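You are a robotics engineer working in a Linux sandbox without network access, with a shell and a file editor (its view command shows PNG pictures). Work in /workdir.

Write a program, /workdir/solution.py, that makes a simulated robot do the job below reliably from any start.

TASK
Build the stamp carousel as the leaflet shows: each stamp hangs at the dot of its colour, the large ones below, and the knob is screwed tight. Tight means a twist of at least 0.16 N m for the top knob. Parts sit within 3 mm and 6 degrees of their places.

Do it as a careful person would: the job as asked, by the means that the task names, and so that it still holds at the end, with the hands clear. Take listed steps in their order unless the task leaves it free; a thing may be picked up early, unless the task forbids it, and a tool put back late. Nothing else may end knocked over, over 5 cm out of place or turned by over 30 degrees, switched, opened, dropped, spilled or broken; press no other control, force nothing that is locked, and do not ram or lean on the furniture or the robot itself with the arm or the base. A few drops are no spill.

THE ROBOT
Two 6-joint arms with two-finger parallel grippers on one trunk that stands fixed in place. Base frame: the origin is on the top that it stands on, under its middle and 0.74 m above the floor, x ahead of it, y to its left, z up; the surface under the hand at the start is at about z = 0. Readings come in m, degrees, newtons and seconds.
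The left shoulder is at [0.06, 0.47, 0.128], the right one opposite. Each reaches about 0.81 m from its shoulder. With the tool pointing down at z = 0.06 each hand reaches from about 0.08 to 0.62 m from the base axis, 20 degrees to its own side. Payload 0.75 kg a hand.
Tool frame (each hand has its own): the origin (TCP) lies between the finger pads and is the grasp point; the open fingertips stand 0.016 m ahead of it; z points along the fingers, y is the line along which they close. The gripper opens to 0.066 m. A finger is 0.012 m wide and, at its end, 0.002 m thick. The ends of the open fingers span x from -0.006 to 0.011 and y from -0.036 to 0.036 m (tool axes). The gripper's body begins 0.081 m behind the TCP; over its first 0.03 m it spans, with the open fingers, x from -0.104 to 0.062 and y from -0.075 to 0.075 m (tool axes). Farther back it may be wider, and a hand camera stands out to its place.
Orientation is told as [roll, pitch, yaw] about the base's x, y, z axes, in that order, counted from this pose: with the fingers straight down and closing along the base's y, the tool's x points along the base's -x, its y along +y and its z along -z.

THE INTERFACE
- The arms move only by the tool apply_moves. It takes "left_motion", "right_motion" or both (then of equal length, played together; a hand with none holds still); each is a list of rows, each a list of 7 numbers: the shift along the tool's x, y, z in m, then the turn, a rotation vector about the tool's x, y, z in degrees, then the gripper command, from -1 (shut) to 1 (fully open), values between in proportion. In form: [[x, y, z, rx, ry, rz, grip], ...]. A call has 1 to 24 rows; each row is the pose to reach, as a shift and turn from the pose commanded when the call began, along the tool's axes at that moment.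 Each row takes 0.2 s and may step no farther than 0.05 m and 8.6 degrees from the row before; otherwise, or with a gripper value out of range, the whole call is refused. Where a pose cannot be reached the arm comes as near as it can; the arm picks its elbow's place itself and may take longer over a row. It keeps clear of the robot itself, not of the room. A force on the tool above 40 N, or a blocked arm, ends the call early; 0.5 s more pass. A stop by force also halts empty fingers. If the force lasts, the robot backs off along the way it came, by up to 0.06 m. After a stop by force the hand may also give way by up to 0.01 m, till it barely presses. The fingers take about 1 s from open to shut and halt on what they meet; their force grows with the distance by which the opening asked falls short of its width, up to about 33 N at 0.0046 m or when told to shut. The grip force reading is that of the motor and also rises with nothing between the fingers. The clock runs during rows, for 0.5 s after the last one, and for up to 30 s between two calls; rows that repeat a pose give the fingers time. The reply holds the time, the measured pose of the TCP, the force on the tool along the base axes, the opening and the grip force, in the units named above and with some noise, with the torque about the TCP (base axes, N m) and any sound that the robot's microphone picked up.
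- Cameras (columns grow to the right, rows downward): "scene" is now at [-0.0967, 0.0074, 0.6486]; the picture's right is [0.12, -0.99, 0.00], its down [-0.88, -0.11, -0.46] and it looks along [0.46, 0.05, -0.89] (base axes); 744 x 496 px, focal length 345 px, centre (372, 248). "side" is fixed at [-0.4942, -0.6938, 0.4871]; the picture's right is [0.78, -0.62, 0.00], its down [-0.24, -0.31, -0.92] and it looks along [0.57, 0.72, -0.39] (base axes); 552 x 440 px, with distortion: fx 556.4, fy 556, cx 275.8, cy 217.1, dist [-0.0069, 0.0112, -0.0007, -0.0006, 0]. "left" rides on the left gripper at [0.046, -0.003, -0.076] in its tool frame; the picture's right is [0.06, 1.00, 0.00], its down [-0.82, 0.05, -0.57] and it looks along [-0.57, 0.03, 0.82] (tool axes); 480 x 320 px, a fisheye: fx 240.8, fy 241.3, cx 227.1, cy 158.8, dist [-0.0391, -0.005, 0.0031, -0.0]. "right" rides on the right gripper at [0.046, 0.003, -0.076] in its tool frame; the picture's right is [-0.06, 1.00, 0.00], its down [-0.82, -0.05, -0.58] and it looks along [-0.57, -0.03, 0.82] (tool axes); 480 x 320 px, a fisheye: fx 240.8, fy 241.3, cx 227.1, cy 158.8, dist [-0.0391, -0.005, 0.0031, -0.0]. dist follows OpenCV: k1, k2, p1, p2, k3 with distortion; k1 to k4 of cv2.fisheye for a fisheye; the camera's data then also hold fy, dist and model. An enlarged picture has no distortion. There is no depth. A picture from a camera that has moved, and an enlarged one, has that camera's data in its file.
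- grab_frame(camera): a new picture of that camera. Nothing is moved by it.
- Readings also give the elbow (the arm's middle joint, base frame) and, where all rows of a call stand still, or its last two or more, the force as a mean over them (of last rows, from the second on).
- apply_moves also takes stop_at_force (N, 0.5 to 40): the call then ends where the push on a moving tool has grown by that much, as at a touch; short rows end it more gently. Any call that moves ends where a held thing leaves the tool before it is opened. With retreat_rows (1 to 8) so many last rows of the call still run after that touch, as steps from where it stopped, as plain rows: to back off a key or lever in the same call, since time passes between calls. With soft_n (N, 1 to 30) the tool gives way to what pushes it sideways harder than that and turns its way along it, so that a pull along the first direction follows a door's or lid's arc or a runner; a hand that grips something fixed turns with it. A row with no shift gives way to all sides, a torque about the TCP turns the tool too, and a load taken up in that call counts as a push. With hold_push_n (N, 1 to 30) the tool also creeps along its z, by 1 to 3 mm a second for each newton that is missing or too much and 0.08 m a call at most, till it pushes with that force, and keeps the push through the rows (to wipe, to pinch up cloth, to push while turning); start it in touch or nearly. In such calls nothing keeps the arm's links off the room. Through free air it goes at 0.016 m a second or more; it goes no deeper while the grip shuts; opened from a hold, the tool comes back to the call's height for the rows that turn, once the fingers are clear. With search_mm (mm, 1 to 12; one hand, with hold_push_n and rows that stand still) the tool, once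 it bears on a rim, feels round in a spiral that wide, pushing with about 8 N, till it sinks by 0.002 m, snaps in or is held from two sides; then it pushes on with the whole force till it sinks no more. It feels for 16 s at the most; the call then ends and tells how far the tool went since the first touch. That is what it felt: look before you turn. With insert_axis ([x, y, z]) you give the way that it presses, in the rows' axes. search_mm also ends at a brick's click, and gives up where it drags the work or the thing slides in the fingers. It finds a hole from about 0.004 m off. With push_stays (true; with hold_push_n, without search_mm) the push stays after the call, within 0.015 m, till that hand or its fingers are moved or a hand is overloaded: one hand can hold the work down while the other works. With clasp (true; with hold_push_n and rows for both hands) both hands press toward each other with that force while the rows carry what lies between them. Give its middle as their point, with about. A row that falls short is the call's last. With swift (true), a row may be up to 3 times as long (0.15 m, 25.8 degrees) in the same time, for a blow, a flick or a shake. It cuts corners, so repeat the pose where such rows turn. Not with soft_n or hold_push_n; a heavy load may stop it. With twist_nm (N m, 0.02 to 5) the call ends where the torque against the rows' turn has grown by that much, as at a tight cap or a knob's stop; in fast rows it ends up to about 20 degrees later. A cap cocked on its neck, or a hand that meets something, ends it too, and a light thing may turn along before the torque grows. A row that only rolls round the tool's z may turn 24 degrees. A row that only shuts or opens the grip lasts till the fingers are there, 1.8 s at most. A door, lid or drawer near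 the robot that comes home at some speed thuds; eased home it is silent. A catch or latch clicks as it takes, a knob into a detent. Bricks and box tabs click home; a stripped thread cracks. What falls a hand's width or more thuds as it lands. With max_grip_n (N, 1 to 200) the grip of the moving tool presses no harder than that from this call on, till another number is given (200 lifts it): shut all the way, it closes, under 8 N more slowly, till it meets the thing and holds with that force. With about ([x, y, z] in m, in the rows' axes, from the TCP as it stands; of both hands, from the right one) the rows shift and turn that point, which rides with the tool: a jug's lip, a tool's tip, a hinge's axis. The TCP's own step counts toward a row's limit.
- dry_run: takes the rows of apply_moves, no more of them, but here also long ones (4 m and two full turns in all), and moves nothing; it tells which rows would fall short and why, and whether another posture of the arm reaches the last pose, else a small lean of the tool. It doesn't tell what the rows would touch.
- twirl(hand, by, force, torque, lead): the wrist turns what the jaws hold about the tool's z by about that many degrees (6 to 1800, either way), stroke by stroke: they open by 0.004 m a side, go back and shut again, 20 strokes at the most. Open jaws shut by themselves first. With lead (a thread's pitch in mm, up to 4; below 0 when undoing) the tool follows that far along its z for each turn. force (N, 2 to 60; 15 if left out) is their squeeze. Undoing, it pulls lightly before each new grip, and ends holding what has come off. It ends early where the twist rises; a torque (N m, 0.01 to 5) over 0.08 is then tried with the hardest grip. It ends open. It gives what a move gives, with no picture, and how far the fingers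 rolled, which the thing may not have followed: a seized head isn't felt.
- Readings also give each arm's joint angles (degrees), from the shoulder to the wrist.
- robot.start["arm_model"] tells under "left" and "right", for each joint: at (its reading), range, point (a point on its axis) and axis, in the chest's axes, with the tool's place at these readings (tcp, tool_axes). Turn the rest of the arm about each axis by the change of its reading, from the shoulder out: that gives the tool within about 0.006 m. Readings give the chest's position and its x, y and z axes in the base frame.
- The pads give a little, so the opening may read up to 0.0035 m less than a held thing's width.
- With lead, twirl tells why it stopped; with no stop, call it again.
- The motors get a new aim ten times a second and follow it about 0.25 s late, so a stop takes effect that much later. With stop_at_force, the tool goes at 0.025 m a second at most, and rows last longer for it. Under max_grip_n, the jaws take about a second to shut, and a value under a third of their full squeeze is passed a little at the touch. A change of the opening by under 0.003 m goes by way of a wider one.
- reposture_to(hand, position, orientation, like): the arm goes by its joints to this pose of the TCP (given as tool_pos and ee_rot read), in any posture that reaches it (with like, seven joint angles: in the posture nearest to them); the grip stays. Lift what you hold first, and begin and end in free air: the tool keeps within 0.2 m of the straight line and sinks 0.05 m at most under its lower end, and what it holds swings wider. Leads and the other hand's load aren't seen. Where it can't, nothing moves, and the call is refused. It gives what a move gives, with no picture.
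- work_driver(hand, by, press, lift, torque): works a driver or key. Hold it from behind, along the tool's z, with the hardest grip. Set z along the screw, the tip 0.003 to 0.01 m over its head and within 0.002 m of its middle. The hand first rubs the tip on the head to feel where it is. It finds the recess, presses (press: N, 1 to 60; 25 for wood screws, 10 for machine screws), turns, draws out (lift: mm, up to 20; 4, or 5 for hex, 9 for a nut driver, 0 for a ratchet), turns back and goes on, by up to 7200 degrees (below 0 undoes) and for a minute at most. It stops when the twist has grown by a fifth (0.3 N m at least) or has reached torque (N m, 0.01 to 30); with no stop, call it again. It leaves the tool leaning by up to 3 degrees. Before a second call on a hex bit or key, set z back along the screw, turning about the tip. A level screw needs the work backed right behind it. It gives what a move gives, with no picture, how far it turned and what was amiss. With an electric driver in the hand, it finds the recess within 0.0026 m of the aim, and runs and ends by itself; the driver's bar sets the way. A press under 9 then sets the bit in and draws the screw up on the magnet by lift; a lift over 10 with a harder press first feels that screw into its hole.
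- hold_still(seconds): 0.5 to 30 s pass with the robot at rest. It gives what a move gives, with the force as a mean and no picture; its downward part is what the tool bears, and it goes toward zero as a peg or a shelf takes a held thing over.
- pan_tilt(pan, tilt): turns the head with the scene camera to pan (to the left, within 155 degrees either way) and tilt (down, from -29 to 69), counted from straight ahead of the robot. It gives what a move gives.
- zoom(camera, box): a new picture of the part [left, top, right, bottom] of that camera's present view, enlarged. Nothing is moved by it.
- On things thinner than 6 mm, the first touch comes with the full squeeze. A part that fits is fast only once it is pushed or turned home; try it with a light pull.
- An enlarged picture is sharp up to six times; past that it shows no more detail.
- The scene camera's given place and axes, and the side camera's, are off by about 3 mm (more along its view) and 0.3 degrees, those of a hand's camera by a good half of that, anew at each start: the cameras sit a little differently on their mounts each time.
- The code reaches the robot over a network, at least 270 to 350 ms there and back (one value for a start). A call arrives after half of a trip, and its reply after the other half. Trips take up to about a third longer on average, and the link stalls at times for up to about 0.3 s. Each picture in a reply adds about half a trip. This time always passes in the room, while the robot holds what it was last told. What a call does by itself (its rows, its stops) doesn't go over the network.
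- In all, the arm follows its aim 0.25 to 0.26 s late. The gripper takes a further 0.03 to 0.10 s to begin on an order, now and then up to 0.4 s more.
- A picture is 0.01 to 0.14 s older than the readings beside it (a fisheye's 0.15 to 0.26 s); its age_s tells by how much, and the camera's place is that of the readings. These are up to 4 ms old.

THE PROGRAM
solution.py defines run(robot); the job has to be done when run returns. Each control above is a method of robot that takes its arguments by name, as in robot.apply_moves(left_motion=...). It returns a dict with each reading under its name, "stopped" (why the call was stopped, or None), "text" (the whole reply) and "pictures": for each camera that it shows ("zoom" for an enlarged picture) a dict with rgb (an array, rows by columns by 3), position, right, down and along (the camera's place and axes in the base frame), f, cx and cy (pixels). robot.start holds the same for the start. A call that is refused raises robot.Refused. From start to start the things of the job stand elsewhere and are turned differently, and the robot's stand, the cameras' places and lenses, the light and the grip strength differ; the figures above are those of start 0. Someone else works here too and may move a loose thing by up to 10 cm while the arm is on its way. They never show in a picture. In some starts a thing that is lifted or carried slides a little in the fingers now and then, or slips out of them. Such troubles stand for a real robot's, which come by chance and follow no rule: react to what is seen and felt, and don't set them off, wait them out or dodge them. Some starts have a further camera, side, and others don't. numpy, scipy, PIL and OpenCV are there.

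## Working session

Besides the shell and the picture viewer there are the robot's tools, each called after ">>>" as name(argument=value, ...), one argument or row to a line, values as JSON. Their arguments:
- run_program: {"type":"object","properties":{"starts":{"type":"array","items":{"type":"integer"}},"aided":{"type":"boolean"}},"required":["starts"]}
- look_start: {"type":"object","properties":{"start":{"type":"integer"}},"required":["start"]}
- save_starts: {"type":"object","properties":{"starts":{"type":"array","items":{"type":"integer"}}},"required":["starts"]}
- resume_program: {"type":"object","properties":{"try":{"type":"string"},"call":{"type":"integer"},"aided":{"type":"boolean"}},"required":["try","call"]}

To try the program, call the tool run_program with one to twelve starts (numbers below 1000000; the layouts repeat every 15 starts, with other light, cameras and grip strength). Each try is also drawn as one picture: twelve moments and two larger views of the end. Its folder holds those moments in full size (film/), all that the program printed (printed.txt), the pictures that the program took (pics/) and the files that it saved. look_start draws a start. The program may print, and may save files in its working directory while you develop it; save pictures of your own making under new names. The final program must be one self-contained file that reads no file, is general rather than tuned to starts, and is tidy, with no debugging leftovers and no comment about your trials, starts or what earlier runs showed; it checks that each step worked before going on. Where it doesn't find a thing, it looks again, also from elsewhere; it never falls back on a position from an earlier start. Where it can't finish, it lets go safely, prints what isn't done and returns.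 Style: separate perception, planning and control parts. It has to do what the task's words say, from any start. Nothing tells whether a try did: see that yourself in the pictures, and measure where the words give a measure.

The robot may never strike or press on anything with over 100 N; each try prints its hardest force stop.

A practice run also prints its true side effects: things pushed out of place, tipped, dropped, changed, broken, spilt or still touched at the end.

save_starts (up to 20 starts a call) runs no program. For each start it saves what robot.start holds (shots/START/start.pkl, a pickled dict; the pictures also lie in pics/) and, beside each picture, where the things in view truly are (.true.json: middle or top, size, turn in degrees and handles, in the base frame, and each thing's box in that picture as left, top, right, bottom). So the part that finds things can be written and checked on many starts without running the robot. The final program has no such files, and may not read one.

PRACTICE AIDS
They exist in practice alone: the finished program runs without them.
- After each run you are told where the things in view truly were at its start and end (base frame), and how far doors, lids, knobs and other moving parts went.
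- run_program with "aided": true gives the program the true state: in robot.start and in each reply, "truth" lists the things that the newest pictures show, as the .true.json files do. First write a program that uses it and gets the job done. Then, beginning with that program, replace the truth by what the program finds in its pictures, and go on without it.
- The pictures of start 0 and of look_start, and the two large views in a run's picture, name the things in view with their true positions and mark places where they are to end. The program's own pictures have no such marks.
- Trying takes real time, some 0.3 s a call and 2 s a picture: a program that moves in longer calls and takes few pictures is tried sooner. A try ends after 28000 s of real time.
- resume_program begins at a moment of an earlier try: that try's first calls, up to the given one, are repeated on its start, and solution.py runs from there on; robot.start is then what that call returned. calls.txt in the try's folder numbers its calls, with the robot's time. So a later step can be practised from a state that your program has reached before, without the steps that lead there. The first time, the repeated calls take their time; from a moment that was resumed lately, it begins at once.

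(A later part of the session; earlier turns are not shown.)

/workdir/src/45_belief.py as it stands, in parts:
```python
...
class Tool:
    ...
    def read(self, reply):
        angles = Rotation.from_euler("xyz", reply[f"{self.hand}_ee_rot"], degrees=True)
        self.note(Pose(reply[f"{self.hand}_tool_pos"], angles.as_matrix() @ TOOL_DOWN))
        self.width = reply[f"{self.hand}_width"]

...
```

```bash
cd /workdir && cat src/75_handling.py src/80_steps.py
```

```text
# =============================================================================
# Control: finding, taking and putting down parts
# =============================================================================

FIRM_GRIP = 25
LIGHT_GRIP = 6


class Handler:
    """Finds, takes and puts down parts with both arms."""

    def __init__(self, robot):
        self.robot, self.world = robot, World(robot)
        self.arms = {hand: Arm(robot, self.world, hand) for hand in self.world.tools}
        self.spots = []
        self.stamp_arm = None

    def nearest_arm(self, point):
        return min(self.arms.values(), key=lambda arm: norm(point - arm.chain.shoulder))

    def park(self, but=None):
        """Takes hands out of each other's way and out of the head's view of the parts."""
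        for arm in self.arms.values():
            towards = -np.sign(arm.chain.shoulder[1]) * 25 * DEG
            goal = Pose(flat(arm.chain.shoulder) + 0.25 * heading(towards) + UP * 0.18,
                        leaning(towards, 0))
            if arm.load:
                goal = carrying(arm.load.local, Pose(flat(goal.p) + UP * 0.1), towards)
            if arm is not but and norm(goal.p - arm.pose.p) > 0.02:
                arm.travel(goal, margin=0.025)
                arm.resync()

    # -- looking

    def survey(self):
        """Finds the parts with the head, and lets each hand find its own true place from them."""
        world = self.world
        self.robot.pan_tilt(pan=0, tilt=68)
        for _ in range(2):
            if world.leaflet.lost:
                world.find_leaflet(world.overhead.view())
            world.search_table(undisturbed=True)
            if world.leaflet.lost or world.missing:
                self.park()
        self.find(world.foot)
        for arm in self.arms.values():
            self.orient(arm)
        self.note_places()

    def orient(self, arm):
        world = self.world
        world.sight_fingers(arm.hand)
        parts = [part for part in world.kit if part.loose and part.bearer
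                 and self.nearest_arm(part.pose.p) is arm] or [world.foot]
        towards = bearing(np.mean([part.pose.p for part in parts], axis=0) - arm.chain.shoulder)
        self.park(but=arm)
        for height in (0.135, 0.18):
            arm.travel(Pose(flat(arm.chain.shoulder) + 0.235 * heading(towards) + UP * height,
                            leaning(towards, -8 * DEG)), margin=0.035)
            arm.resync()
            if world.sight(arm.camera.view(), *parts, least=0.45):
                return
        raise Setback(f"the {arm.hand} hand does not see the parts")

    def note_places(self):
        """Notes the pegs, and the level spots that parts leave free for putting others down."""
        world = self.world
        world.fixtures += [(PEG, part.pose) for part in (world.short_sleeve, world.long_sleeve,
                                                         *world.wheels) if part.loose]
        homes = [stamp.pose.p for wheel in world.wheels for stamp in wheel.stamps if stamp.loose]
        if not homes:
            raise Setback("no stamp shows")
        self.spots = [(0, home) for home in homes]
        if world.large_wheel.loose:
            self.spots += [(3, world.large_wheel.pose(0.045 * heading(k))) for k in range(6)]
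        self.stamp_arm = self.nearest_arm(np.mean(homes, axis=0))

    def find(self, *wanted):
        """Looks for missing parts with the head; if none of the wanted shows, with the hands too."""
        world = self.world
        if world.missing:
            self.park()
            world.search()
        places = [flat(part.pose.p) for part in (wanted[0], world.foot)]
        for place, arm in itertools.product(places, self.arms.values()):
            for pose in lookouts(world, arm.hand, place):
                if not all(part.lost for part in wanted):
                    return
                self.spot_from(arm, pose, place)
        if all(part.lost for part in wanted):
            raise Setback(f"the {wanted[0].name} is nowhere to be seen")

    def spot_from(self, arm, pose, place):
        if not arm.load:
            self.park(but=arm)
            arm.travel(pose, margin=0.025)
            self.world.spot(arm.camera.view(), self.world.missing, place + UP * BOARD_TOP / 2, 0.12)

    def look_closer(self, part):
        """Looks at a toppled part from the side, for the height and the way that it lies."""
        arm = self.nearest_arm(part.middle)
        if "tube" in part.shape.pieces and part.pose.axis @ (part.middle - arm.chain.shoulder) < 0:
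            part.turn_over()
        self.park(but=arm)
        for pose in lookouts(self.world, arm.hand, part.middle):
            arm.travel(pose, margin=0.02)
            if self.world.sight(arm.camera.view(part.skin, 0.02), part, slack=part.sway(3, 4)):
                return

    def check_load(self, arm, view):
        """Looks how the held part sits in the fingers."""
        part = arm.load
        part.loosen(part.sway(0.3, 0.5))
        if not any(self.world.sight(view, part, slack=part.sway(*slack), least=0.5)
                   for slack in ((3, 6), (5, 15))):
            raise Setback(f"the {part.name} does not show in the fingers")

    # -- taking and putting down

    def fetch(self, part, goal, arms):
        """Gets a part into one of some arms, held so that it can be stood at a point; that arm.

        A part that lies awkwardly, or beyond these arms, is first stood on a free spot.
        """
        world, kind, goals = self.world, part.kind, [(0, goal)]
        for _ in range(3):
            if part.held:
                arm = self.arms[part.parent.hand]
                if arm in arms and arm.holds_well():
                    return arm
                self.set_down(arm)
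            self.find(part)
            if part.fitted:
                raise Setback(f"the {part.name} has dropped into its place")
            if not part.standing:
                self.look_closer(part)
            direct = (part.standing or "tube" in part.shape.pieces) and plan_grasp(
                world, [arm.hand for arm in arms], part, kind.leans, goals)
            plan = direct or plan_grasp(world, self.arms, part, (*kind.leans, 25, 45, -25), self.spots)
            if not plan:
                world.lose(part)
                break
            arm = self.arms[plan[0]]
            self.take(arm, part, plan[1])
            if direct:
                return arm
            self.set_down(arm)
        raise Setback(f"there is no way to take the {part.name}")

    def take(self, arm, part, pose, lift=0.022):
        """Takes a part with the tool at a pose, corrected by a look from just above."""
        grasp = pose.inv() @ part.pose
        self.park(but=arm)
        arm.opening = opening_for(part)
        arm.travel(pose + HOVER)
        slack = spread([4, 4, 0.1], [0.1, 0.1, 3 * (isinstance(part, Wheel) or not part.standing)])
        if not self.world.sight(arm.camera.view(part.skin, 0.012), part, slack=slack):
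            self.world.lose(part)
            raise Setback(f"the {part.name} is not where it was")
        pose = part.pose @ grasp.inv()
        with arm.leaving_by(lambda: [pose + HOVER]):
            arm.glide(pose + UP * 0.5 * MM)
            arm.settle(pose, part.kind.pad, 1.3, 1.3)
            arm.grip(0, FIRM_GRIP)
            if not arm.feels(part):
                arm.grip(max(opening_for(part), arm.tool.width + 8 * MM))
                self.world.lose(part)
                raise Setback(f"the fingers missed the {part.name}")
            part.attach(arm.tool)
            part.local = part.local + [0, -arm.pose.inv()(part.handle)[1], 0]
            part.loosen(part.sway(0.7, 1))
            arm.glide(arm.pose + UP * lift, pace=0.006)

    def set_down(self, arm):
        """Stands the held part on the best free spot."""
        part = arm.load
        cost, towards, spot = Planner(self.world, arm.hand, opening_for(part), part).best_goal(
            [(dislike + norm(spot - part.pose.p), spot) for dislike, spot in self.spots])
        self.park(but=arm)
        arm.travel(carrying(part.local, Pose(spot + HOVER), towards))
        with suppress(Setback):
            self.check_load(arm, arm.camera.view(part.skin, 0.015))
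        pose = carrying(part.local, Pose(spot - UP * 0.5 * MM), towards)
        arm.glide(pose + UP * 6 * MM)
        arm.glide(pose, pace=0.003)
        part.attach(self.world.table)
        part.local = Pose(flat(part.pose.p) + UP * spot[2],
                          turn(swing(part.pose.axis, UP)) @ part.pose.R)
        part.loosen(spread([1.5, 1.5, 0.5], 0))
        arm.grip(opening_for(part))
        arm.glide(arm.pose + UP * 0.02 + arm.pose.axis * -0.02)


# =============================================================================
# Control: the steps of the leaflet
# =============================================================================


class Threader:
    """Puts sleeves, wheels and the knob over the post."""

    OVERLAP = 7 * MM

    def __init__(self, handler):
        self.handler, self.world, self.foot = handler, handler.world, handler.world.foot
        self.arm = self.part = self.towards = None

    def at(self, height, aside=(0, 0, 0)):
        """The tool's pose that has the held part on the post's line at a height."""
        return carrying(self.part.local, Pose(self.foot.pose(UP * height) + aside), self.towards)

    def look(self):
        """Sees the held part and the post's tip from the hand and from the head."""
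        world, tip = self.world, self.foot.pose(UP * POST_TOP)
        view = self.arm.camera.view([tip + UP * 0.045, tip - UP * 0.02], 0.025)
        self.handler.check_load(self.arm, view)
        world.sight(view, self.foot)
        if world.small_wheel.fitted:
            world.sight_wheel(view, world.small_wheel)
        else:
            world.sight(world.overhead.view(self.part.skin, 0.01), self.part)

    def start(self, part):
        """Gets a part's bore over the post's tip, trying round about if it lands on top."""
        handler, world, foot = self.handler, self.world, self.foot
        arm = handler.fetch(part, foot.pose(UP * (POST_TOP + 0.008)), handler.arms.values())
        self.arm, self.part = arm, part
        foot.loosen(spread([1, 1, 0], 0))
        world.sight(world.overhead.view(foot.skin, 0.005), foot, slack=spread([5, 5, 0], 0))
        self.towards = Planner(world, arm.hand, load=part, ignoring=[foot]).best_facing(
            Pose(foot.pose(UP * (POST_TOP + 0.01))))[1]
        arm.travel(self.at(POST_TOP + 0.022))
        handler.check_load(arm, arm.camera.view(part.skin, 0.01))
        for aside in [np.zeros(3), *(2.5 * MM * heading(2.5 * k) for k in range(5))]:
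            arm.glide(self.at(POST_TOP + 0.007, aside))
            for _ in range(2):
                self.look()
                arm.settle(self.at(POST_TOP + 0.006, aside), part.local.p, 1.0, 2, tries=2)
            with arm.leaving_by(self.way_up):
                arm.glide(self.at(POST_TOP - self.OVERLAP, aside), pace=0.003)
                handler.check_load(arm, arm.camera.view(part.skin, 0.01))
            bottom = foot.pose.inv()(part.pose.p)
            if bottom[2] < POST_TOP - 3 * MM and norm(bottom[:2]) < 5 * MM:
                return flat(bottom) * aside.any()
        arm.glide(*self.way_up())
        raise Setback(f"the {part.name} does not go over the post")

    def way_up(self):
        return [self.arm.pose + UP * max(POST_TOP + 0.015 - self.part.pose.p[2], 0.01)]

    def thread(self, part):
        """Leads a sleeve or wheel down the post in a light grip, and sees that it is seated."""
        world, foot = self.world, self.foot
        aside = self.start(part)
        arm = self.arm
        clearance = Planner(world, arm.hand, opening_for(part), ignoring=[part], margin=0.003)
        heights = np.arange(part.kind.seat + 3, 160, 3) * MM
        lowest = max([heights[0]] + [h + 3 * MM for h in heights
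                                     if clearance.cost(self.at(h)) > UNFIT])
        with arm.leaving_by(self.way_up):
            arm.grip(0, LIGHT_GRIP)
            self.lower(lowest, aside)
        seat = Pose(UP * part.kind.seat * MM, turn(UP * (part.pose.yaw - foot.pose.yaw)))
        part.place(foot, seat, spread(0.2, [0.4, 0.4, 4 * isinstance(part, Wheel)]))
        arm.grip(opening_for(part))
        back = -unit(flat(arm.pose.axis))
        arm.glide(arm.pose + 0.02 * back + UP * 0.01, arm.pose + 0.05 * back + UP * 0.035, pace=0.012)
        self.handler.park()
        if not world.sight(world.overhead.view(part.skin, 0.01), part, least=0.45):
            world.lose(part)
            raise Setback(f"the {part.name} does not show on its seat")

    def lower(self, lowest, aside):
        """Goes down in short stretches, feeling sideways where the part catches."""
        catches = 0
        while (height := self.part.pose.p[2]) > lowest + 5 * MM:
            if catches > 6:
                self.arm.grip(0, FIRM_GRIP)
                raise Setback(f"the {self.part.name} sticks on the post")
            stretch = 0.007 if catches else 0.012 if height > 0.16 else 0.03
            feeler = 2 * MM * heading(2.5 * catches) * (catches > 0)
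            goal = max(lowest, height - stretch)
            self.arm.glide(self.at(goal, aside + feeler), pace=0.005)
            if height > 0.16:
                self.handler.check_load(self.arm, self.arm.camera.view(self.part.skin, 0.01))
            catches = catches + 1 if self.part.pose.p[2] > goal + 3.5 * MM else 0


class Hanger:
    """Hangs the stamps of one wheel."""

    def __init__(self, handler, wheel):
        self.handler, self.world, self.wheel = handler, handler.world, wheel
        self.arm = handler.stamp_arm
        self.plan = Hanging(self.world, self.arm.hand, wheel)
        self.stamp = self.towards = None

    def at(self, *where):
        return carrying(self.stamp.local, self.plan.place(*where), self.towards)

    def look(self):
        """Sees the held stamp and the wheel in one picture."""
        view = self.arm.camera.view([self.wheel.pose.p, *self.stamp.skin], 0.025)
        if self.stamp.held:
            self.handler.check_load(self.arm, view)
        if not self.world.sight_wheel(view, self.wheel):
            raise Setback(f"the {self.wheel.name} does not stand as expected")
        return view

    def way_out(self):
        if not self.stamp.held:
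            return [self.arm.pose + HOVER]
        angle = wrap(bearing(self.stamp.pose.p - self.wheel.pose.p) - self.plan.station)
        return [self.at(angle, self.wheel.plate.seat + 2 * MM), self.at(angle, self.plan.outside)]

    def choose(self):
        """The stamp to hang next, to set straight, or to turn the wheel by."""
        world, wheel = self.world, self.wheel
        undone = [stamp for stamp in wheel.stamps if not wheel.holds(stamp)]
        in_hand = [stamp for stamp in undone if stamp.held] or [s for s in undone if s.fitted]
        if not in_hand:
            world.take_stock([stamp for each in world.wheels for stamp in each.stamps if stamp.loose])
            self.handler.find(*undone)
        cost, stamp = self.plan.next_stamp(in_hand or [s for s in undone if not s.lost])
        if cost < UNFIT:
            return stamp
        if stamp.held:
            self.handler.set_down(self.handler.arms[stamp.parent.hand])
        crank = self.plan.crank(stamp)
        if crank is None:
            raise Setback(f"the slot of the {stamp.name} cannot be reached")
        return crank

    def hang_next(self):
        handler, arm, plan, wheel = self.handler, self.arm, self.plan, self.wheel
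        stamp = self.stamp = self.choose()
        in_slot = stamp.fitted
        if in_slot:
            grasp = plan_grasp(self.world, [arm.hand], stamp, stamp.kind.leans)
            if not grasp:
                raise Setback(f"the {stamp.name} cannot be taken on the wheel")
            handler.take(arm, stamp, grasp[1], lift=6 * MM)
        else:
            handler.fetch(stamp, plan.place(0, plan.outside, 0.05).p, [arm])
        later = [other for other in wheel.stamps if other is not stamp and not wheel.holds(other)]
        seat, entry, release = wheel.plate.seat, plan.angle(stamp), plan.release_angle(stamp, later)
        planner = Planner(self.world, arm.hand, load=stamp, ignoring=[wheel, *wheel.stamps])
        self.towards = planner.best_facing(
            plan.place(release, seat, 0), plan.place((entry + release) / 2, seat),
            plan.place(entry, seat), plan.place(entry, seat if in_slot else plan.outside))[1]
        if not in_slot:
            self.line_up()
        with arm.leaving_by(self.way_out):
            self.slide_home(release)
        self.let_go()

    def line_up(self):
        """Brings the stamp's neck before the mouth of its slot."""
        arm, plan, stamp = self.arm, self.plan, self.stamp
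        arm.travel(self.at(plan.angle(stamp), plan.outside))
        self.look()
        mouth = self.at(plan.angle(stamp), self.wheel.plate.radius + 7 * MM)
        arm.glide(mouth)
        arm.settle(mouth, stamp.local(UP * 0.024), 1.5, 2)

    def slide_home(self, release):
        """Slides the neck in over the lips, turns the wheel with it, and lowers the head."""
        arm, plan, stamp, seat = self.arm, self.plan, self.stamp, self.wheel.plate.seat
        entry = plan.angle(stamp)
        arm.glide(*(self.at(angle, seat + 2.5 * MM) for angle in np.linspace(entry, release, 9)),
                  self.at(release, seat + 0.8 * MM, 6 * MM), pace=0.006)
        self.wheel.spin(release - entry)
        self.look()
        if norm(stamp.misfit[:2]) > 7 * MM:
            raise Setback(f"the {stamp.name} has not gone into its slot")
        release = plan.angle(stamp)
        arm.settle(self.at(release, seat + 0.5 * MM, 5 * MM), stamp.local(UP * HEAD_BOTTOM), 0.9, 2)
        arm.glide(self.at(release, seat + 0.5 * MM, 0), pace=0.003)

    def let_go(self):
        arm, stamp = self.arm, self.stamp
        stamp.attach(self.wheel)
        stamp.loosen(stamp.sway(1, 1.5))
        arm.grip(opening_for(stamp))
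        arm.glide(arm.pose + UP * 0.028, pace=0.012)
        if not self.world.sight(self.look(), stamp, slack=stamp.sway(2, 5), least=0.5):
            self.world.lose(stamp)
        if not self.wheel.holds(stamp):
            raise Setback(f"the {stamp.name} does not hang right")


class Tightener:
    """Screws down the knob that stands on the post."""

    STROKE = 160
    HOME = 171.5 * MM
    TWIST = 0.3

    def __init__(self, handler):
        self.handler, self.world, self.knob = handler, handler.world, handler.world.knob
        self.arm = min(handler.arms.values(), key=lambda arm: norm(arm.pose.p - self.knob.handle))
        self.drags = []

    def round_knob(self):
        """The tool's pose in line with the post, with the knob between the pads."""
        R = turn(swing(self.arm.pose.axis, -UP)) @ self.arm.pose.R
        return Pose(self.knob.handle - R @ KNOB.pad, R)

    def take_anew(self, back):
        """Opens, rolls the wrist back, and centres the fingers on the knob as it now stands."""
        arm, world, knob = self.arm, self.world, self.knob
        arm.grip((KNOB.grip_width + 10) * MM)
        arm.roll(-back - arm.tool.q[5] / DEG)
        self.drags.append(abs(arm.twist))
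        view = arm.camera.view(world.small_wheel.skin, 0.005)
        world.foot.loosen(spread([1, 1, 0], [0, 0, 2]))
        knob.loosen(spread([0.1, 0.1, 1], 0.2))
        world.sight_wheel(view, world.small_wheel)
        if not world.sight(view, knob, slack=knob.sway(2, 3)):
            world.lose(knob)
            raise Setback("the knob does not show on the post")
        arm.settle(self.round_knob(), KNOB.pad, 1.2, 1.5)

    def pull_tight(self):
        """Turns on in small steps with a firm grip while the knob resists; whether it got tight."""
        arm, twists = self.arm, []
        arm.grip(0, FIRM_GRIP + 5)
        while len(twists) < 2 or (np.mean(twists[-2:]) > 0.06 and len(twists) < 24):
            arm.roll(3)
            twists.append(arm.twist - np.median(self.drags))
            if sum(twists[-3:]) / 3 >= self.TWIST:
                return True
        return False

    def tighten(self):
        """Runs the knob down in a grip light enough to slip at the end, then pulls it tight."""
        if norm(self.arm.pose.p - self.knob.handle) > 0.015:
            self.arm = self.handler.nearest_arm(self.knob.handle)
            self.arm.opening = opening_for(self.knob)
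            self.arm.travel(self.round_knob() + HOVER)
            self.world.sight_wheel(self.arm.camera.view(self.world.small_wheel.skin, 0.005),
                                   self.world.small_wheel)
            self.arm.glide(self.round_knob())
        arm = self.arm
        try:
            for _ in range(18):
                self.take_anew(self.STROKE / 2)
                if self.knob.local.p[2] < self.HOME and self.pull_tight():
                    return
                arm.grip(0, LIGHT_GRIP)
                arm.roll(self.STROKE / 2 - arm.tool.q[5] / DEG)
            raise Setback("the knob does not get tight")
        finally:
            arm.grip(opening_for(self.knob))
            arm.glide(arm.pose + UP * 0.028)
```

```bash
cd /workdir && cat src/90_job.py dev/hook.py dev/resume.py; ls dev; python3 -m pyflakes --version
```

```text
class Job:
    """Works through the leaflet, and picks up the work again after a setback."""

    PATIENCE = 7
    MOST_STEPS = 90

    def __init__(self, robot):
        self.robot, self.handler = robot, Handler(robot)
        self.world = self.handler.world
        self.inspected = []
        self.tight = False

    def steps_left(self):
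        """(what, how) for each step that is not done, in the leaflet's order."""
        handler, world = self.handler, self.world
        if not handler.stamp_arm:
            yield "finding the parts", handler.survey
        for sleeve, wheel in zip((world.short_sleeve, world.long_sleeve), world.wheels):
            for part in (sleeve, wheel):
                if not part.fitted:
                    yield f"putting on the {part.name}", partial(self.thread, part)
            names = [stamp.name for stamp in wheel.stamps if not wheel.holds(stamp)]
            if wheel not in self.inspected:
                if names:
                    yield f"hanging the {', '.join(names)}", partial(self.hang_next, wheel)
                yield f"checking the {wheel.name}", partial(self.inspect, wheel)
        if not world.knob.fitted:
            yield "putting on the knob", self.start_knob
        if not self.tight:
            yield "tightening the knob", self.tighten

    def thread(self, part):
        self.world.take_stock([other for other in self.world.kit
                               if other.loose and other.bearer is self.world.foot])
        Threader(self.handler).thread(part)

    def hang_next(self, wheel):
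        Hanger(self.handler, wheel).hang_next()

    def inspect(self, wheel):
        self.handler.park()
        self.world.review_carousel()
        self.world.take_stock(wheel.stamps)
        if any(stamp.lost for stamp in wheel.stamps):
            raise Setback(f"a stamp is missing from the {wheel.name}")
        self.inspected.append(wheel)

    def start_knob(self):
        Threader(self.handler).start(self.world.knob)
        self.world.knob.attach(self.world.foot)

    def tighten(self):
        Tightener(self.handler).tighten()
        self.tight = True

    def recover(self):
        """Steps back and looks at how things now stand."""
        self.handler.park()
        if not self.world.foot.lost:
            self.world.review_carousel()
        self.world.take_stock([part for part in self.world.kit if part.loose and part.bearer])
        self.world.search()

    def finish(self):
        """Puts down whatever is held, takes the hands clear and tells how the job stands."""
        for _ in range(3):
            with suppress(Setback, self.robot.Refused):
                for arm in self.handler.arms.values():
                    if arm.load:
                        self.handler.set_down(arm)
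                self.handler.park()
        left = [what for what, _ in self.steps_left()]
        print("Not done: " + "; ".join(left) if left else "The carousel is built and the knob is tight.")

    def run(self):
        setbacks = 0
        for _ in range(self.MOST_STEPS):
            what, how = next(self.steps_left(), (None, None))
            if how is None or setbacks >= self.PATIENCE:
                break
            try:
                if setbacks:
                    self.recover()
                    what, how = next(self.steps_left())
                how()
                setbacks = 0
            except (Setback, self.robot.Refused) as trouble:
                print(f"Setback: {trouble}")
                setbacks += 1
        self.finish()


def run(robot):
    Job(robot).run()


# ---- development hooks
import pickle as _pk, os as _os, time as _time, traceback as _tb, io as _io, base64 as _b64, zlib as _zl
np.set_printoptions(suppress=True,linewidth=200,precision=2)
_S={'n':0,'call':0,'clock':0}
def _rec(*x):
    with open('rec.pkl','ab') as f: _pk.dump(_plain(x),f)
_NAMES={id(v.shape):k for k,v in list(globals().items()) if isinstance(v,Kind)}
_NAMES.update({id(s):'MAST%d'%k for k,(s,p) in enumerate(MAST)})
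_NAMES[id(PEG)]='PEG'
_hs=hand_shape
def hand_shape(w):
    s=_hs(w); s._w=w; return s
def _plain(x):
    if isinstance(x,Pose): return {'_':'Pose','p':x.p,'R':x.R}
    if isinstance(x,Shape): return {'_':'Shape','w':x._w} if hasattr(x,'_w') else {'_':'Shape','n':_NAMES.get(id(x))}
    if isinstance(x,Fingers): return {'_':'Fingers','w':x.sides[0][2,1]*2e-3}
    if isinstance(x,(list,tuple)): return type(x)(_plain(y) for y in x)
    if isinstance(x,dict): return {k:_plain(v) for k,v in x.items()}
    return x
def log(*a):
    with open('log.txt','a') as f: print('[%d %.0fs]'%(_S['call'],_S['clock']),*a,file=f)
def P(p): return '%s tilt %.1f yaw %.1f'%(np.round(p.p*1e3,1),p.tilt/DEG,p.yaw/DEG)
def TR(part):
    T=[t for t in (_S['robot'].truth or []) if part.kind.name in t['name']]
    if not T: return ''
    t=min(T,key=lambda t:norm(t['centre']-part.middle)); d=(part.middle-t['centre'])*1e3
    return 'err %s true tilt %s'%(np.round(d,1),t['tilt']) if norm(d)<25 else 'no truth'
_vi=View.__init__
def _vinit(self,picture,camera=None):
    _vi(self,picture,camera); self._id=picture.get('_id')
View.__init__=_vinit
_fit=fit_pose
def fit_pose(view,things,guess,cov,screens=(),*a,**k):
    t=_time.process_time(); f=_fit(view,things,guess,cov,screens,*a,**k); _S['n']+=1
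    _rec('fit',_S['n'],getattr(view,'_id',None),view.pose,list(things),guess,cov,list(screens),f.pose,f.share,a,k)
    s=f.step
    if k.get('tries')!=1: log('      fit',_S['n'],view.camera.name,_NAMES.get(id(things[0][0]),'?'),len(things),'share %.2f n %d'%(f.share,f.support),np.round(s[:3]*1e3,1),np.round(s[3:]/DEG,1),'chi %.0f'%(s@np.linalg.solve(cov,s)),'%.1fs'%(_time.process_time()-t))
    f._n=_S['n']; return f
class _Robot:
    def __init__(s,r):
        s._r=r; s.start=r.start; s.Refused=r.Refused; s.truth=r.start.get('truth'); _S['robot']=s
        for k,p in r.start.get('pictures',{}).items(): p['_id']='s'+k
        _rec('start',dict(r.start))
    def __getattr__(s,name):
        def f(**kw):
            try: r=getattr(s._r,name)(**kw)
            except s.Refused as e: log('REFUSED',name,e); raise
            _S['call']+=1; _S['clock']=r.get('clock',_S['clock']); s.last=r
            if r.get('truth'): s.truth=r['truth']
            for p in r.get('pictures',{}).values():
                p['_id']=_S['call']; q=dict(p); q['rgb']=cv2.imencode('.jpg',np.asarray(p['rgb']),[1,96,cv2.IMWRITE_JPEG_SAMPLING_FACTOR,cv2.IMWRITE_JPEG_SAMPLING_FACTOR_444])[1].tobytes(); _rec('pic',_S['call'],kw,q)
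            _rec('call',_S['call'],name,kw,{k:v for k,v in r.items() if k!='pictures' and 'of its own' not in k})
            odd=[l for l in r['text'].split('\n') if not l.startswith(('clock','left_','right_','chest','head pan','stops so far','hardest','every row')) and 'joints allow' not in l and 'of its own' not in l and l.strip()]
            if odd and name not in('grab_frame','zoom'): log('  >>',name,' | '.join(odd)[:600])
            return r
        return f
_send=Arm.send
def _send2(self,commands,**o):
    q0=self.tool.q
    try: _send(self,commands,**o)
    finally:
        F=_S['robot'].last.get(self.hand+'_wrist_force')
        _rec('move',_S['call'],self.hand,q0,self.chain.joints(commands[-1]),self.tool.q,self.in_step and not o,self.chain.loads(self.tool.q),self.pose,F,self.tool.width)
Arm.send=_send2
def _wrap(cls,name,after=None,before=None):
    if not hasattr(cls,name): return
    g=getattr(cls,name)
    def f(self,*a,**k):
        if before: before(self,*a,**k)
        c=_S['call']; t=_time.process_time(); r=g(self,*a,**k); _S['dc']=_S['call']-c; _S['dt']=_time.process_time()-t
        if after: after(r,self,*a,**k)
        return r
    setattr(cls,name,f)
def _st(A): return 'F %s w %.1f'%(_S['robot'].last.get(A.hand+'_wrist_force'),A.tool.width*1e3)+(' load %s %s'%(P(A.load.pose),TR(A.load)) if A.load else '')
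_wrap(Arm,'settle',lambda r,A,pose,point,*a,**k: _S['dc'] and log('    settle',_S['dc'],np.round((A.pose(point)-pose(point))*1e3,1),'trim',A.trim/DEG))
_wrap(Arm,'glide',lambda r,A,*p,**k: log('    glide miss',np.round((A.pose.p-p[-1].p)*1e3,1),_st(A)))
_wrap(Arm,'travel',lambda r,A,p,**k: log('    travel',A.hand,np.round(p.p*1e3),'miss',np.round((A.pose.p-p.p)*1e3,1),'q',np.round(A.tool.q/DEG),_st(A)))
_wrap(Arm,'grip',lambda r,A,*a,**k: log('    grip',a,_S['robot'].last.get(A.hand+'_grasp_force'),_st(A)))
def _route(r,p,goal):
    Q=[p.tool.q,*r]; log('    route',[np.round(p.tool.pose_at(q).p*1e3).tolist() for q in r[:2]],'worst',[round(float(p.costs(joint_steps(p.chain,a,b,.011,6*DEG)).max()),1) for a,b in zip(Q,Q[1:])],'%.1fs'%_S['dt'])
_wrap(Planner,'route',_route)
_wrap(World,'enter',lambda r,W,v,part,fit,cov: log('  found',part.name,'fit',fit._n,'%.2f'%W.merit(v,part,fit),P(part.pose),TR(part)))
def _sighted(r,W,v,*parts,**k):
    p=parts[0]
    if len(parts)>1: log('    offsets',v.camera.name,getattr(v.camera.parent,'offsets',np.zeros(1))/DEG)
    elif not r: log('    UNSEEN',p.name,v.camera.name)
    elif isinstance(p.parent,Wheel):
        d=p.local(UP*HEAD_BOTTOM)-UP*HEAD_BOTTOM-p.parent.hook(p); s=p.parent.slot(p); log('    hung',p.name,v.camera.name,'rad/tan/z',np.round(np.array([d@s,d@np.cross(UP,s),d[2]])*1e3,1),'tilt %.1f'%(p.local.tilt/DEG),TR(p))
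    elif p.held: log('    held',p.name,v.camera.name,np.round((p.local(UP*p.kind.grip_height*MM)-p.kind.pad)*1e3,1),np.round(p.local.axis[:2]/DEG,1),TR(p))
    else: log('    seen',p.name,v.camera.name,P(p.pose),TR(p))
_wrap(World,'sight',_sighted)
class _Pk(_pk.Pickler):
    def persistent_id(s,x):
        if isinstance(x,_Robot): return 'robot'
        if isinstance(x,type) and globals().get(x.__name__) is x and x.__module__==Pose.__module__: return x.__name__
        if isinstance(x,Kind): return _NAMES[id(x.shape)]
        if isinstance(x,Shape): n=_NAMES[id(x)]; return n if n=='PEG' else 'MAST[%s][0]'%n[4:] if n[:4]=='MAST' else n+'.shape'
        if isinstance(x,Plate): return ('LARGE' if x.slots==8 else 'SMALL')+'_WHEEL.shape.pieces["plate"]'
        if isinstance(x,np.ndarray) and x.ndim==3: return 'None'
class _Un(_pk.Unpickler):
    def persistent_load(s,x): return _S['robot'] if x=='robot' else eval(x)
def _snap(name):
    def f(job,*a,**k):
        b=_io.BytesIO(); _Pk(b).dump(job); _rec('state',_S['call'],_zl.compress(b.getvalue())); log('==',name,*[getattr(x,'name',getattr(x,'hand',x)) for x in a])
    return f
for _n in ('thread','hang_next','inspect','start_knob','recover','tighten','finish'): _wrap(Job,_n,before=_snap(_n))
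for _n in ('orient','take','set_down','look_closer','spot_from'): _wrap(Handler,_n,before=lambda s,*a,_n=_n,**k: log('  --',_n,*[getattr(x,'name',getattr(x,'hand','')) for x in a]))
_wrap(Arm,'roll',lambda r,A,d: log('    roll %.0f twist %.2f'%(d,A.twist),[(t['centre'][:2],t['yaw']) for t in (_S['robot'].truth or [])[:1]]))
_wrap(World,'lose',lambda r,W,p: log('  LOSE',p.name,P(p.pose),TR(p)))
def _sb(self,m): Exception.__init__(self,m); log('SETBACK',m)
Setback.__init__=_sb
_M=[]
_wrap(World,'match',lambda r,W,v,p,*a,**k: _M.append('%s:%d %.2f/%d'%(''.join(w[:2] for w in p.name.split()[:2]),r._n,r.share,r.support)))
_wrap(World,'take_stock',lambda r,W,p: log('    stock',*_M),lambda *a: _M.clear())
def run(robot):
    R=_Robot(robot)
    try:
        if '_STATE' in globals(): _S['call']=_CALL; job=_Un(_io.BytesIO(_zl.decompress(_b64.b64decode(_STATE)))).load()
        else: job=Job(R)
        globals().get('experiment',Job.run)(job); _snap('end')(job)
    except Exception: log(_tb.format_exc()); print(_tb.format_exc()[-300:])
    log('cpu',_time.process_time())
from lib import *
import base64
r=Run(sys.argv[1]); c=int(sys.argv[2]); s=[e for e in r.other if e[0]=='state' and e[1]==c][0]
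open('/workdir/solution.py','a').write('\n_CALL=%d\n_STATE=%r\n'%(c,base64.b64encode(s[2])))
an1.py
an2.py
an3.py
an4.py
an5.py
an6.py
an7.py
an8.py
an9.py
base.py
cal.pkl
e1.py
e2.py
e3.py
e4.py
e5.py
e6.py
e7.py
ed.py
hook.py
jumps.py
kin.py
lib.py
resume.py
show.py
t1.py
t2.py
ut.py
python3.13: No module named pyflakes
```

```bash
cd /workdir && cat > dev/lint.py <<'EOF'
import ast,builtins,sys,glob,symtable,re
src=''.join(open(f).read() for f in sorted(glob.glob('/workdir/src/*.py')))
t=ast.parse(src); st=symtable.symtable(src,'s','exec')
G={s.get_name() for s in st.get_symbols() if s.is_assigned() or s.is_imported() or s.is_namespace()}
used=set()
def walk(s):
    for y in s.get_symbols():
        if y.is_global() and y.is_referenced():
            used.add(y.get_name())
            if y.get_name() not in G and not hasattr(builtins,y.get_name()): print('undefined',y.get_name(),'in',s.get_name())
        if s.get_type()=='function' and y.is_local() and not y.is_referenced() and y.get_name() not in('_','self') and not any(y.get_name() in [z.get_name() for z in c.get_symbols()] for c in s.get_children()): print('unused local',y.get_name(),'in',s.get_name())
    for c in s.get_children(): walk(c)
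walk(st); print('unused globals',G-used-{'run'})
defs={n.name for n in ast.walk(t) if isinstance(n,ast.FunctionDef)}|{n.attr for n in ast.walk(t) if isinstance(n,ast.Attribute) and isinstance(n.ctx,ast.Store)}
for c in ast.walk(t):
    if isinstance(c,ast.ClassDef):
        for b in c.body:
            if isinstance(b,(ast.Assign,ast.AnnAssign)): defs|={n.id for n in ast.walk(b) if isinstance(n,ast.Name) and isinstance(n.ctx,ast.Store)}
loads={n.attr for n in ast.walk(t) if isinstance(n,ast.Attribute) and isinstance(n.ctx,ast.Load) and not (isinstance(n.value,ast.Name) and n.value.id in('np','cv2','itertools'))}
names={n.id for n in ast.walk(t) if isinstance(n,ast.Name) and isinstance(n.ctx,ast.Load)}
print('attrs not defined',sorted(loads-defs)); print('defs unused',sorted(d for d in defs-loads-names if not d.startswith('__')))
print('long',[(i+1,len(l)) for i,l in enumerate(src.split('\n')) if len(l)>100])
EOF
python3 dev/lint.py; ./mk
```

```text
unused local .0 in genexpr
unused local weights in loads
unused local .0 in genexpr
unused local eye in edges
unused local eye in hides
unused local trace in edges
unused local points in __init__
unused local ways in __init__
unused local .0 in genexpr
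unused local points in gap
unused local points in hides
unused local eye in hides
unused local radius in dome
unused local z in dome
unused local flat_radius in dome
unused local top in dome
unused local dot_circle in wheel_shape
unused local dot in wheel_shape
unused local angles in leaflet_shape
unused local .0 in genexpr
unused local height in lying
unused local dip in lying
unused local width in __init__
unused local eye in edges
unused local angle in ridges
unused local u in ridges
unused local v in ridges
unused local .0 in genexpr
unused local .0 in genexpr
unused local .0 in genexpr
unused local view in offsets
unused local across in offsets
unused local base in pixel_slopes
unused local pose in outline_at
unused local .0 in genexpr
unused local origin in slopes
unused local seen in read_dots
unused local .0 in genexpr
unused local without in solids
unused local size in screens
unused local ray in screens
unused local .0 in genexpr
unused local view in take_stock
unused local .0 in genexpr
unused local .0 in genexpr
unused local level in spot
unused local .0 in genexpr
unused local view in fits
unused local middle in fits
unused local reach in fits
unused local cov in fits
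unused local .0 in genexpr
unused local .0 in genexpr
unused local start in route
unused local out in lifted
unused local facing in grasps
unused local lean_to in grasps
unused local pads in grasps
unused local .0 in genexpr
unused local .0 in genexpr
unused local solids in entry_costs
unused local .0 in genexpr
unused local .0 in genexpr
unused local .0 in genexpr
unused local .0 in genexpr
unused local grip in send
unused local pace in glide
unused local .0 in genexpr
unused local .0 in genexpr
unused local .0 in genexpr
unused local cost in set_down
unused local .0 in genexpr
unused local clearance in thread
unused local .0 in genexpr
unused local .0 in genexpr
unused local what in run
unused globals set()
attrs not defined ['Refused', 'T', 'all', 'any', 'append', 'apply_moves', 'as_euler', 'as_matrix', 'as_rotvec', 'astype', 'eigvalsh', 'from_euler', 'from_matrix', 'fromkeys', 'get', 'grab_frame', 'index', 'items', 'join', 'max', 'mean', 'min', 'norm', 'pan_tilt', 'pop', 'reposture_to', 'reshape', 'solve', 'sort', 'stop', 'sum', 'tolist', 'values', 'zoom']
defs unused ['on_level', 'share_of']
long [(429, 101), (454, 101), (986, 101), (991, 102), (1100, 103), (1369, 101), (1569, 101), (1755, 101), (1815, 103), (1943, 102), (1998, 102), (2206, 105)]
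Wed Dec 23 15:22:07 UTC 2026
```

>>> run_program(
  starts=[0,2,9],
  aided=true,
)

```text
start 0: the program ran to its end; ended at 851 s after 536 calls; force stops 0; side effects: none; picture: runs/015_start0/film.png
truly, at the start (base frame, m): carousel foot middle [0.144, -0.024, 0.09], turned -67.0 degrees; short sleeve middle [0.198, 0.158, 0.032], turned -89.0 degrees; large wheel middle [0.141, 0.283, 0.018], turned -64.0 degrees; large stamp middle [0.138, -0.228, 0.035], turned -88.0 degrees; large stamp middle [0.01, -0.291, 0.035], turned -88.0 degrees; large stamp middle [0.077, -0.347, 0.035], turned -88.0 degrees; large stamp middle [0.201, -0.168, 0.035], turned -88.0 degrees; large stamp middle [0.071, -0.172, 0.035], turned -88.0 degrees; large stamp middle [0.205, -0.285, 0.035], turned -88.0 degrees; large stamp middle [0.008, -0.232, 0.035], turned -88.0 degrees; large stamp middle [0.14, -0.287, 0.035], turned -88.0 degrees; long sleeve middle [0.137, 0.155, 0.037], turned -89.0 degrees; small wheel middle [0.024, 0.187, 0.018], turned -64.0 degrees; small stamp middle [0.012, -0.349, 0.035], turned -88.0 degrees; small stamp middle [0.073, -0.23, 0.035], turned -88.0 degrees; small stamp middle [0.006, -0.174, 0.035], turned -88.0 degrees
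truly, at the end (base frame, m): carousel foot middle [0.143, -0.022, 0.09], turned -69.0 degrees; short sleeve middle [0.143, -0.022, 0.046], turned -79.0 degrees; large wheel middle [0.143, -0.022, 0.08], turned -125.0 degrees; large stamp middle [0.089, 0.017, 0.069], turned 139.0 degrees; large stamp middle [0.077, -0.033, 0.069], turned 152.0 degrees; large stamp middle [0.105, -0.076, 0.069], turned 1.0 degrees; large stamp middle [0.155, -0.089, 0.069], turned -79.0 degrees; large stamp middle [0.199, -0.06, 0.069], turned -57.0 degrees; large stamp middle [0.209, -0.011, 0.069], turned 19.0 degrees; large stamp middle [0.181, 0.033, 0.069], turned 19.0 degrees; large stamp middle [0.132, 0.044, 0.069], turned 101.0 degrees; long sleeve middle [0.143, -0.022, 0.119], turned -108.0 degrees; small wheel middle [0.143, -0.022, 0.158], turned 23.0 degrees; small stamp middle [0.159, -0.056, 0.147], turned -125.0 degrees; small stamp middle [0.182, -0.018, 0.147], turned 51.0 degrees; small stamp middle [0.151, 0.017, 0.147], turned 108.0 degrees
Setback: the knob does not go over the post
The carousel is built and the knob is tight.

start 2: the program ran to its end; ended at 1306 s after 476 calls; force stops 1, the hardest at 45 N; side effects: sc knob on the floor; picture: runs/015_start2/film.png
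truly, at the start (base frame, m): carousel foot middle [0.16, -0.04, 0.09], turned -93.0 degrees; short sleeve middle [0.188, 0.142, 0.032], turned -94.0 degrees; large wheel middle [0.141, 0.272, 0.018], turned -69.0 degrees; large stamp middle [0.143, -0.217, 0.035], turned -88.0 degrees; large stamp middle [0.015, -0.279, 0.035], turned -88.0 degrees; large stamp middle [0.081, -0.335, 0.035], turned -88.0 degrees; large stamp middle [0.206, -0.156, 0.035], turned -88.0 degrees; large stamp middle [0.076, -0.16, 0.035], turned -88.0 degrees; large stamp middle [0.21, -0.273, 0.035], turned -88.0 degrees; large stamp middle [0.013, -0.22, 0.035], turned -88.0 degrees; large stamp middle [0.145, -0.275, 0.035], turned -88.0 degrees; long sleeve middle [0.126, 0.145, 0.037], turned -94.0 degrees; small wheel middle [0.017, 0.187, 0.018], turned -69.0 degrees; small stamp middle [0.016, -0.337, 0.035], turned -88.0 degrees; small stamp middle [0.078, -0.219, 0.035], turned -88.0 degrees; small stamp middle [0.011, -0.162, 0.035], turned -88.0 degrees
truly, at the end (base frame, m): carousel foot middle [0.16, -0.04, 0.09], turned -93.0 degrees; short sleeve middle [0.16, -0.039, 0.046], turned -88.0 degrees; large wheel middle [0.16, -0.04, 0.08], turned -122.0 degrees; large stamp middle [0.103, -0.003, 0.069], turned 139.0 degrees; large stamp middle [0.093, -0.054, 0.069], turned 153.0 degrees; large stamp middle [0.125, -0.097, 0.069], turned -90.0 degrees; large stamp middle [0.176, -0.106, 0.069], turned -92.0 degrees; large stamp middle [0.217, -0.075, 0.069], turned -54.0 degrees; large stamp middle [0.226, -0.024, 0.069], turned 24.0 degrees; large stamp middle [0.196, 0.018, 0.069], turned 18.0 degrees; large stamp middle [0.145, 0.026, 0.069], turned 110.0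 degrees; long sleeve middle [0.16, -0.04, 0.119], turned -101.0 degrees; small wheel middle [0.16, -0.04, 0.158], turned 170.0 degrees; small stamp middle [0.168, -0.001, 0.147], turned 22.0 degrees; small stamp middle [0.126, -0.021, 0.147], turned 118.0 degrees; small stamp middle [0.133, -0.066, 0.147], turned -108.0 degrees
Setback: the left hand does not see the parts
Setback: the small wheel does not stand as expected
Setback: the knob is not where it was
Setback: stopped in row 10 (left hand): the force on the tool passed its limit at 45 N (the readings are from after the stop); the commanded pose is now the measured one
, line 1219, in review_carousel
    wheel.read_dots(view, best.outline)
    ~~~~~~~~~~~~~~~^^^^^^^^^^^^^^^^^^^^
  File "solution.py", line 1083, in read_dots
    if (outline.names == f"dot{k}").sum() >= 0.9 * len(rim):
        ^^^^^^^^^^^^^
AttributeError: 'NoneType' object has no attribute 'names'

start 9: the program ran to its end; ended at 899 s after 504 calls; force stops 0; side effects: none; picture: runs/015_start9/film.png
truly, at the start (base frame, m): carousel foot middle [0.16, -0.045, 0.09], turned -102.0 degrees; short sleeve middle [0.218, 0.176, 0.032], turned -80.0 degrees; large wheel middle [0.14, 0.291, 0.018], turned -55.0 degrees; large stamp middle [0.142, -0.231, 0.035], turned -90.0 degrees; large stamp middle [0.012, -0.289, 0.035], turned -90.0 degrees; large stamp middle [0.077, -0.347, 0.035], turned -90.0 degrees; large stamp middle [0.207, -0.172, 0.035], turned -90.0 degrees; large stamp middle [0.077, -0.172, 0.035], turned -90.0 degrees; large stamp middle [0.207, -0.289, 0.035], turned -90.0 degrees; large stamp middle [0.012, -0.23, 0.035], turned -90.0 degrees; large stamp middle [0.142, -0.289, 0.035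], turned -90.0 degrees; long sleeve middle [0.157, 0.163, 0.037], turned -80.0 degrees; small wheel middle [0.041, 0.177, 0.018], turned -55.0 degrees; small stamp middle [0.012, -0.348, 0.035], turned -90.0 degrees; small stamp middle [0.077, -0.231, 0.035], turned -90.0 degrees; small stamp middle [0.012, -0.172, 0.035], turned -90.0 degrees
truly, at the end (base frame, m): carousel foot middle [0.16, -0.045, 0.09], turned -104.0 degrees; short sleeve middle [0.16, -0.044, 0.046], turned -98.0 degrees; large wheel middle [0.16, -0.044, 0.08], turned -123.0 degrees; large stamp middle [0.103, -0.007, 0.069], turned 138.0 degrees; large stamp middle [0.093, -0.058, 0.069], turned 152.0 degrees; large stamp middle [0.124, -0.101, 0.069], turned -2.0 degrees; large stamp middle [0.175, -0.111, 0.069], turned -77.0 degrees; large stamp middle [0.218, -0.082, 0.069], turned -56.0 degrees; large stamp middle [0.227, -0.031, 0.069], turned 25.0 degrees; large stamp middle [0.198, 0.013, 0.069], turned 20.0 degrees; large stamp middle [0.146, 0.022, 0.069], turned 99.0 degrees; long sleeve middle [0.16, -0.044, 0.119], turned -80.0 degrees; small wheel middle [0.16, -0.045, 0.158], turned 169.0 degrees; small stamp middle [0.168, -0.006, 0.147], turned 18.0 degrees; small stamp middle [0.126, -0.025, 0.147], turned 117.0 degrees; small stamp middle [0.133, -0.07, 0.147], turned -111.0 degrees
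Setback: there is no way to take the knob
The carousel is built and the knob is tight.
```

```bash
cd /workdir/runs; for r in 015_start0 015_start2 015_start9; do echo "#### $r"; grep -E "SETBACK|LOSE|>>|UNSEEN|REFUSED|cpu|== (rec|insp|start_k|tight|fin)" $r/log.txt | cut -c1-220; done
```

```text
#### 015_start0
[63 111s]     UNSEEN foot left
[67 114s]     UNSEEN foot left
[100 166s]   LOSE green large stamp [ 203.6 -168.     8. ] tilt 0.0 yaw 0.0 err [ 2.6 -0.  -0.5] true tilt 0
[121 201s]   LOSE green large stamp [ 204.9 -168.9    4. ] tilt 0.2 yaw 0.0 err [ 3.9 -1.  -4.5] true tilt 0
[227 378s] == inspect large wheel
[244 407s]     UNSEEN long sleeve scene
[248 410s]     UNSEEN long sleeve scene
[273 450s]     UNSEEN foot left
[276 452s]     UNSEEN foot left
[372 614s] == inspect small wheel
[375 620s] == start_knob
[385 642s]     UNSEEN foot left
[388 645s]     UNSEEN foot left
[395 652s]     UNSEEN foot left
[401 658s]     UNSEEN foot left
[404 661s]     UNSEEN foot left
[416 674s]     UNSEEN foot left
[418 676s]     UNSEEN foot left
[427 686s] SETBACK the knob does not go over the post
[427 686s] == recover
[429 692s] == start_knob
[434 702s]     UNSEEN foot left
[437 705s]     UNSEEN foot left
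[450 719s] == tighten
[535 846s] == finish
[536 851s] cpu 102.675601444
#### 015_start2
[13 34s] SETBACK the left hand does not see the parts
[13 34s] == recover
[69 122s]     UNSEEN foot left
[73 126s]     UNSEEN foot left
[106 179s]   LOSE green large stamp [ 201.4 -155.3    8. ] tilt 0.0 yaw 0.0 err [-4.6  0.8 -0.5] true tilt 0
[124 213s]   LOSE green large stamp [ 204.8 -157.1    3.5] tilt 0.1 yaw 0.0 err [-1.2 -1.2 -5. ] true tilt 0
[143 246s]   LOSE green large stamp [ 205.  -157.5    3.5] tilt 0.2 yaw 0.0 err [-1.  -1.5 -5. ] true tilt 0
[162 281s]   LOSE green large stamp [ 204.8 -157.5    3.5] tilt 0.2 yaw 0.0 err [-1.1 -1.6 -5. ] true tilt 0
[180 313s]   LOSE green large stamp [ 204.8 -157.6    3.5] tilt 0.2 yaw 0.0 err [-1.2 -1.7 -5. ] true tilt 0
[198 345s]   LOSE green large stamp [ 204.9 -157.7    3.4] tilt 0.2 yaw 0.0 err [-1.  -1.8 -5.1] true tilt 0
[231 404s] == inspect large wheel
[242 426s]     UNSEEN foot scene
[277 477s]     UNSEEN foot left
[281 480s]     UNSEEN foot left
[306 520s]     UNSEEN small wheel right
[306 520s] SETBACK the small wheel does not stand as expected
[307 522s] == recover
[386 658s] == inspect small wheel
[389 664s] == start_knob
[397 720s]   >> apply_moves left hand out of reach, approached as far as the arm can: row 3 (row 3: the arm would meet the robot's body; short by 0.024 m and 0.0 degrees)
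[398 721s]   >> apply_moves left hand out of reach, approached as far as the arm can: row 1 (row 1: the arm would meet the robot's body; short by 0.016 m and 6.0 degrees)
[400 724s]   >> apply_moves left hand out of reach, approached as far as the arm can: row 4 (row 4: joint 6 at its end (1 is at the shoulder); short by 0.012 m and 3.0 degrees)
[409 763s]   >> apply_moves heard: thud
[410 766s]   >> apply_moves heard: thud
[411 770s]   >> apply_moves left hand out of reach, approached as far as the arm can: row 5 (row 5: the arm would meet the robot's body; short by 0.007 m and 1.0 degrees)
[414 797s]   >> apply_moves right hand out of reach, approached as far as the arm can: row 1 (row 1: the arm would meet the robot's body; short by 0.013 m and 1.0 degrees)
[415 797s]     UNSEEN knob right
[415 797s]   LOSE knob [-200.7   22.     8. ] tilt 0.0 yaw 67.3 
[415 797s] SETBACK the knob is not where it was
[415 797s] == recover
[416 801s]   >> apply_moves left hand out of reach, approached as far as the arm can: row 12 (row 12: the arm would meet the robot's body; short by 0.011 m and 4.0 degrees)
[418 809s]   >> apply_moves right hand out of reach, approached as far as the arm can: row 6 (row 6: joint 5 at its end (1 is at the shoulder); short by 0.023 m and 2.0 degrees)
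[437 811s] == start_knob
[438 1025s]   >> apply_moves left hand out of reach, approached as far as the arm can: row 8 (row 8: the arm would meet the robot's body; short by 0.004 m and 1.0 degrees)
[440 1030s]   >> apply_moves right hand out of reach, approached as far as the arm can: row 2 (row 2: joint 5 at its end (1 is at the shoulder); short by 0.003 m and 0.0 degrees)
[458 1244s]   >> apply_moves right hand out of reach, approached as far as the arm can: row 1 (row 1: joint 5 at its end (1 is at the shoulder); short by 0.039 m and 5.0 degrees)
[460 1255s]   >> apply_moves left hand out of reach, approached as far as the arm can: row 10 (row 10: the arm would meet the robot's body; short by 0.007 m and 3.0 degrees)
[461 1256s]   >> apply_moves left hand out of reach, approached as far as the arm can: row 1 (row 1: the arm would meet the robot's body; short by 0.029 m and 2.0 degrees)
[463 1261s]   >> apply_moves right hand out of reach, approached as far as the arm can: row 4 (row 4: the arm is stretched; short by 0.032 m and 4.0 degrees)
[464 1264s]   >> apply_moves left hand out of reach, approached as far as the arm can: row 6 (row 6: joint 6 at its end (1 is at the shoulder); short by 0.024 m and 8.0 degrees)
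[465 1268s]   >> apply_moves left hand out of reach, approached as far as the arm can: row 16 (row 16: the arm would meet the robot's body; short by 0.012 m and 5.0 degrees)
[467 1277s]   >> apply_moves right hand out of reach, approached as far as the arm can: row 1 (row 1: joint 5 at its end (1 is at the shoulder); short by 0.021 m and 3.0 degrees)
[469 1286s]   >> apply_moves left hand out of reach, approached as far as the arm can: row 10 (row 10: joint 6 at its end (1 is at the shoulder); short by 0.012 m and 3.0 degrees) | stopped in row 10 (left hand): the for
[470 1287s] SETBACK stopped in row 10 (left hand): the force on the tool passed its limit at 45 N (the readings are from after the stop); the commanded pose is now the measured one
[470 1287s] == recover
[475 1305s]   >> apply_moves right hand out of reach, approached as far as the arm can: row 4 (row 4: the arm would meet the robot's body; short by 0.004 m and 1.0 degrees)
[476 1305s]     UNSEEN foot scene
[476 1305s] cpu 600.293618452
#### 015_start9
[30 60s]     UNSEEN short sleeve scene
[32 60s]     UNSEEN short sleeve scene
[58 106s]     UNSEEN foot left
[62 109s]     UNSEEN foot left
[94 156s]   LOSE green large stamp [ 208.5 -171.6    8. ] tilt 0.0 yaw -0.0 err [ 1.5  0.4 -0.5] true tilt 0
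[114 189s]   LOSE green large stamp [ 210.9 -173.5    3.5] tilt 0.2 yaw 0.0 err [ 3.9 -1.6 -5. ] true tilt 0
[132 221s]   LOSE green large stamp [ 210.8 -173.8    3.4] tilt 0.3 yaw 0.0 err [ 3.8 -1.9 -5.1] true tilt 0
[151 254s]   LOSE green large stamp [ 210.6 -174.     3.4] tilt 0.3 yaw 0.0 err [ 3.7 -2.1 -5.1] true tilt 0
[171 288s]   LOSE green large stamp [ 210.6 -174.2    3.4] tilt 0.2 yaw 0.0 err [ 3.6 -2.3 -5.1] true tilt 0
[190 319s]   LOSE green large stamp [ 210.5 -174.4    3.5] tilt 0.1 yaw 0.0 err [ 3.5 -2.4 -5. ] true tilt 0
[223 376s] == inspect large wheel
[235 400s]     UNSEEN foot scene
[272 454s]     UNSEEN foot right
[275 456s]     UNSEEN foot right
[367 604s] == inspect small wheel
[370 609s] == start_knob
[408 743s] SETBACK there is no way to take the knob
[408 743s] == recover
[412 756s] == start_knob
[422 777s]     UNSEEN foot right
[423 777s]     UNSEEN foot right
[425 781s] == tighten
[503 894s] == finish
[504 899s] cpu 206.996731169
```

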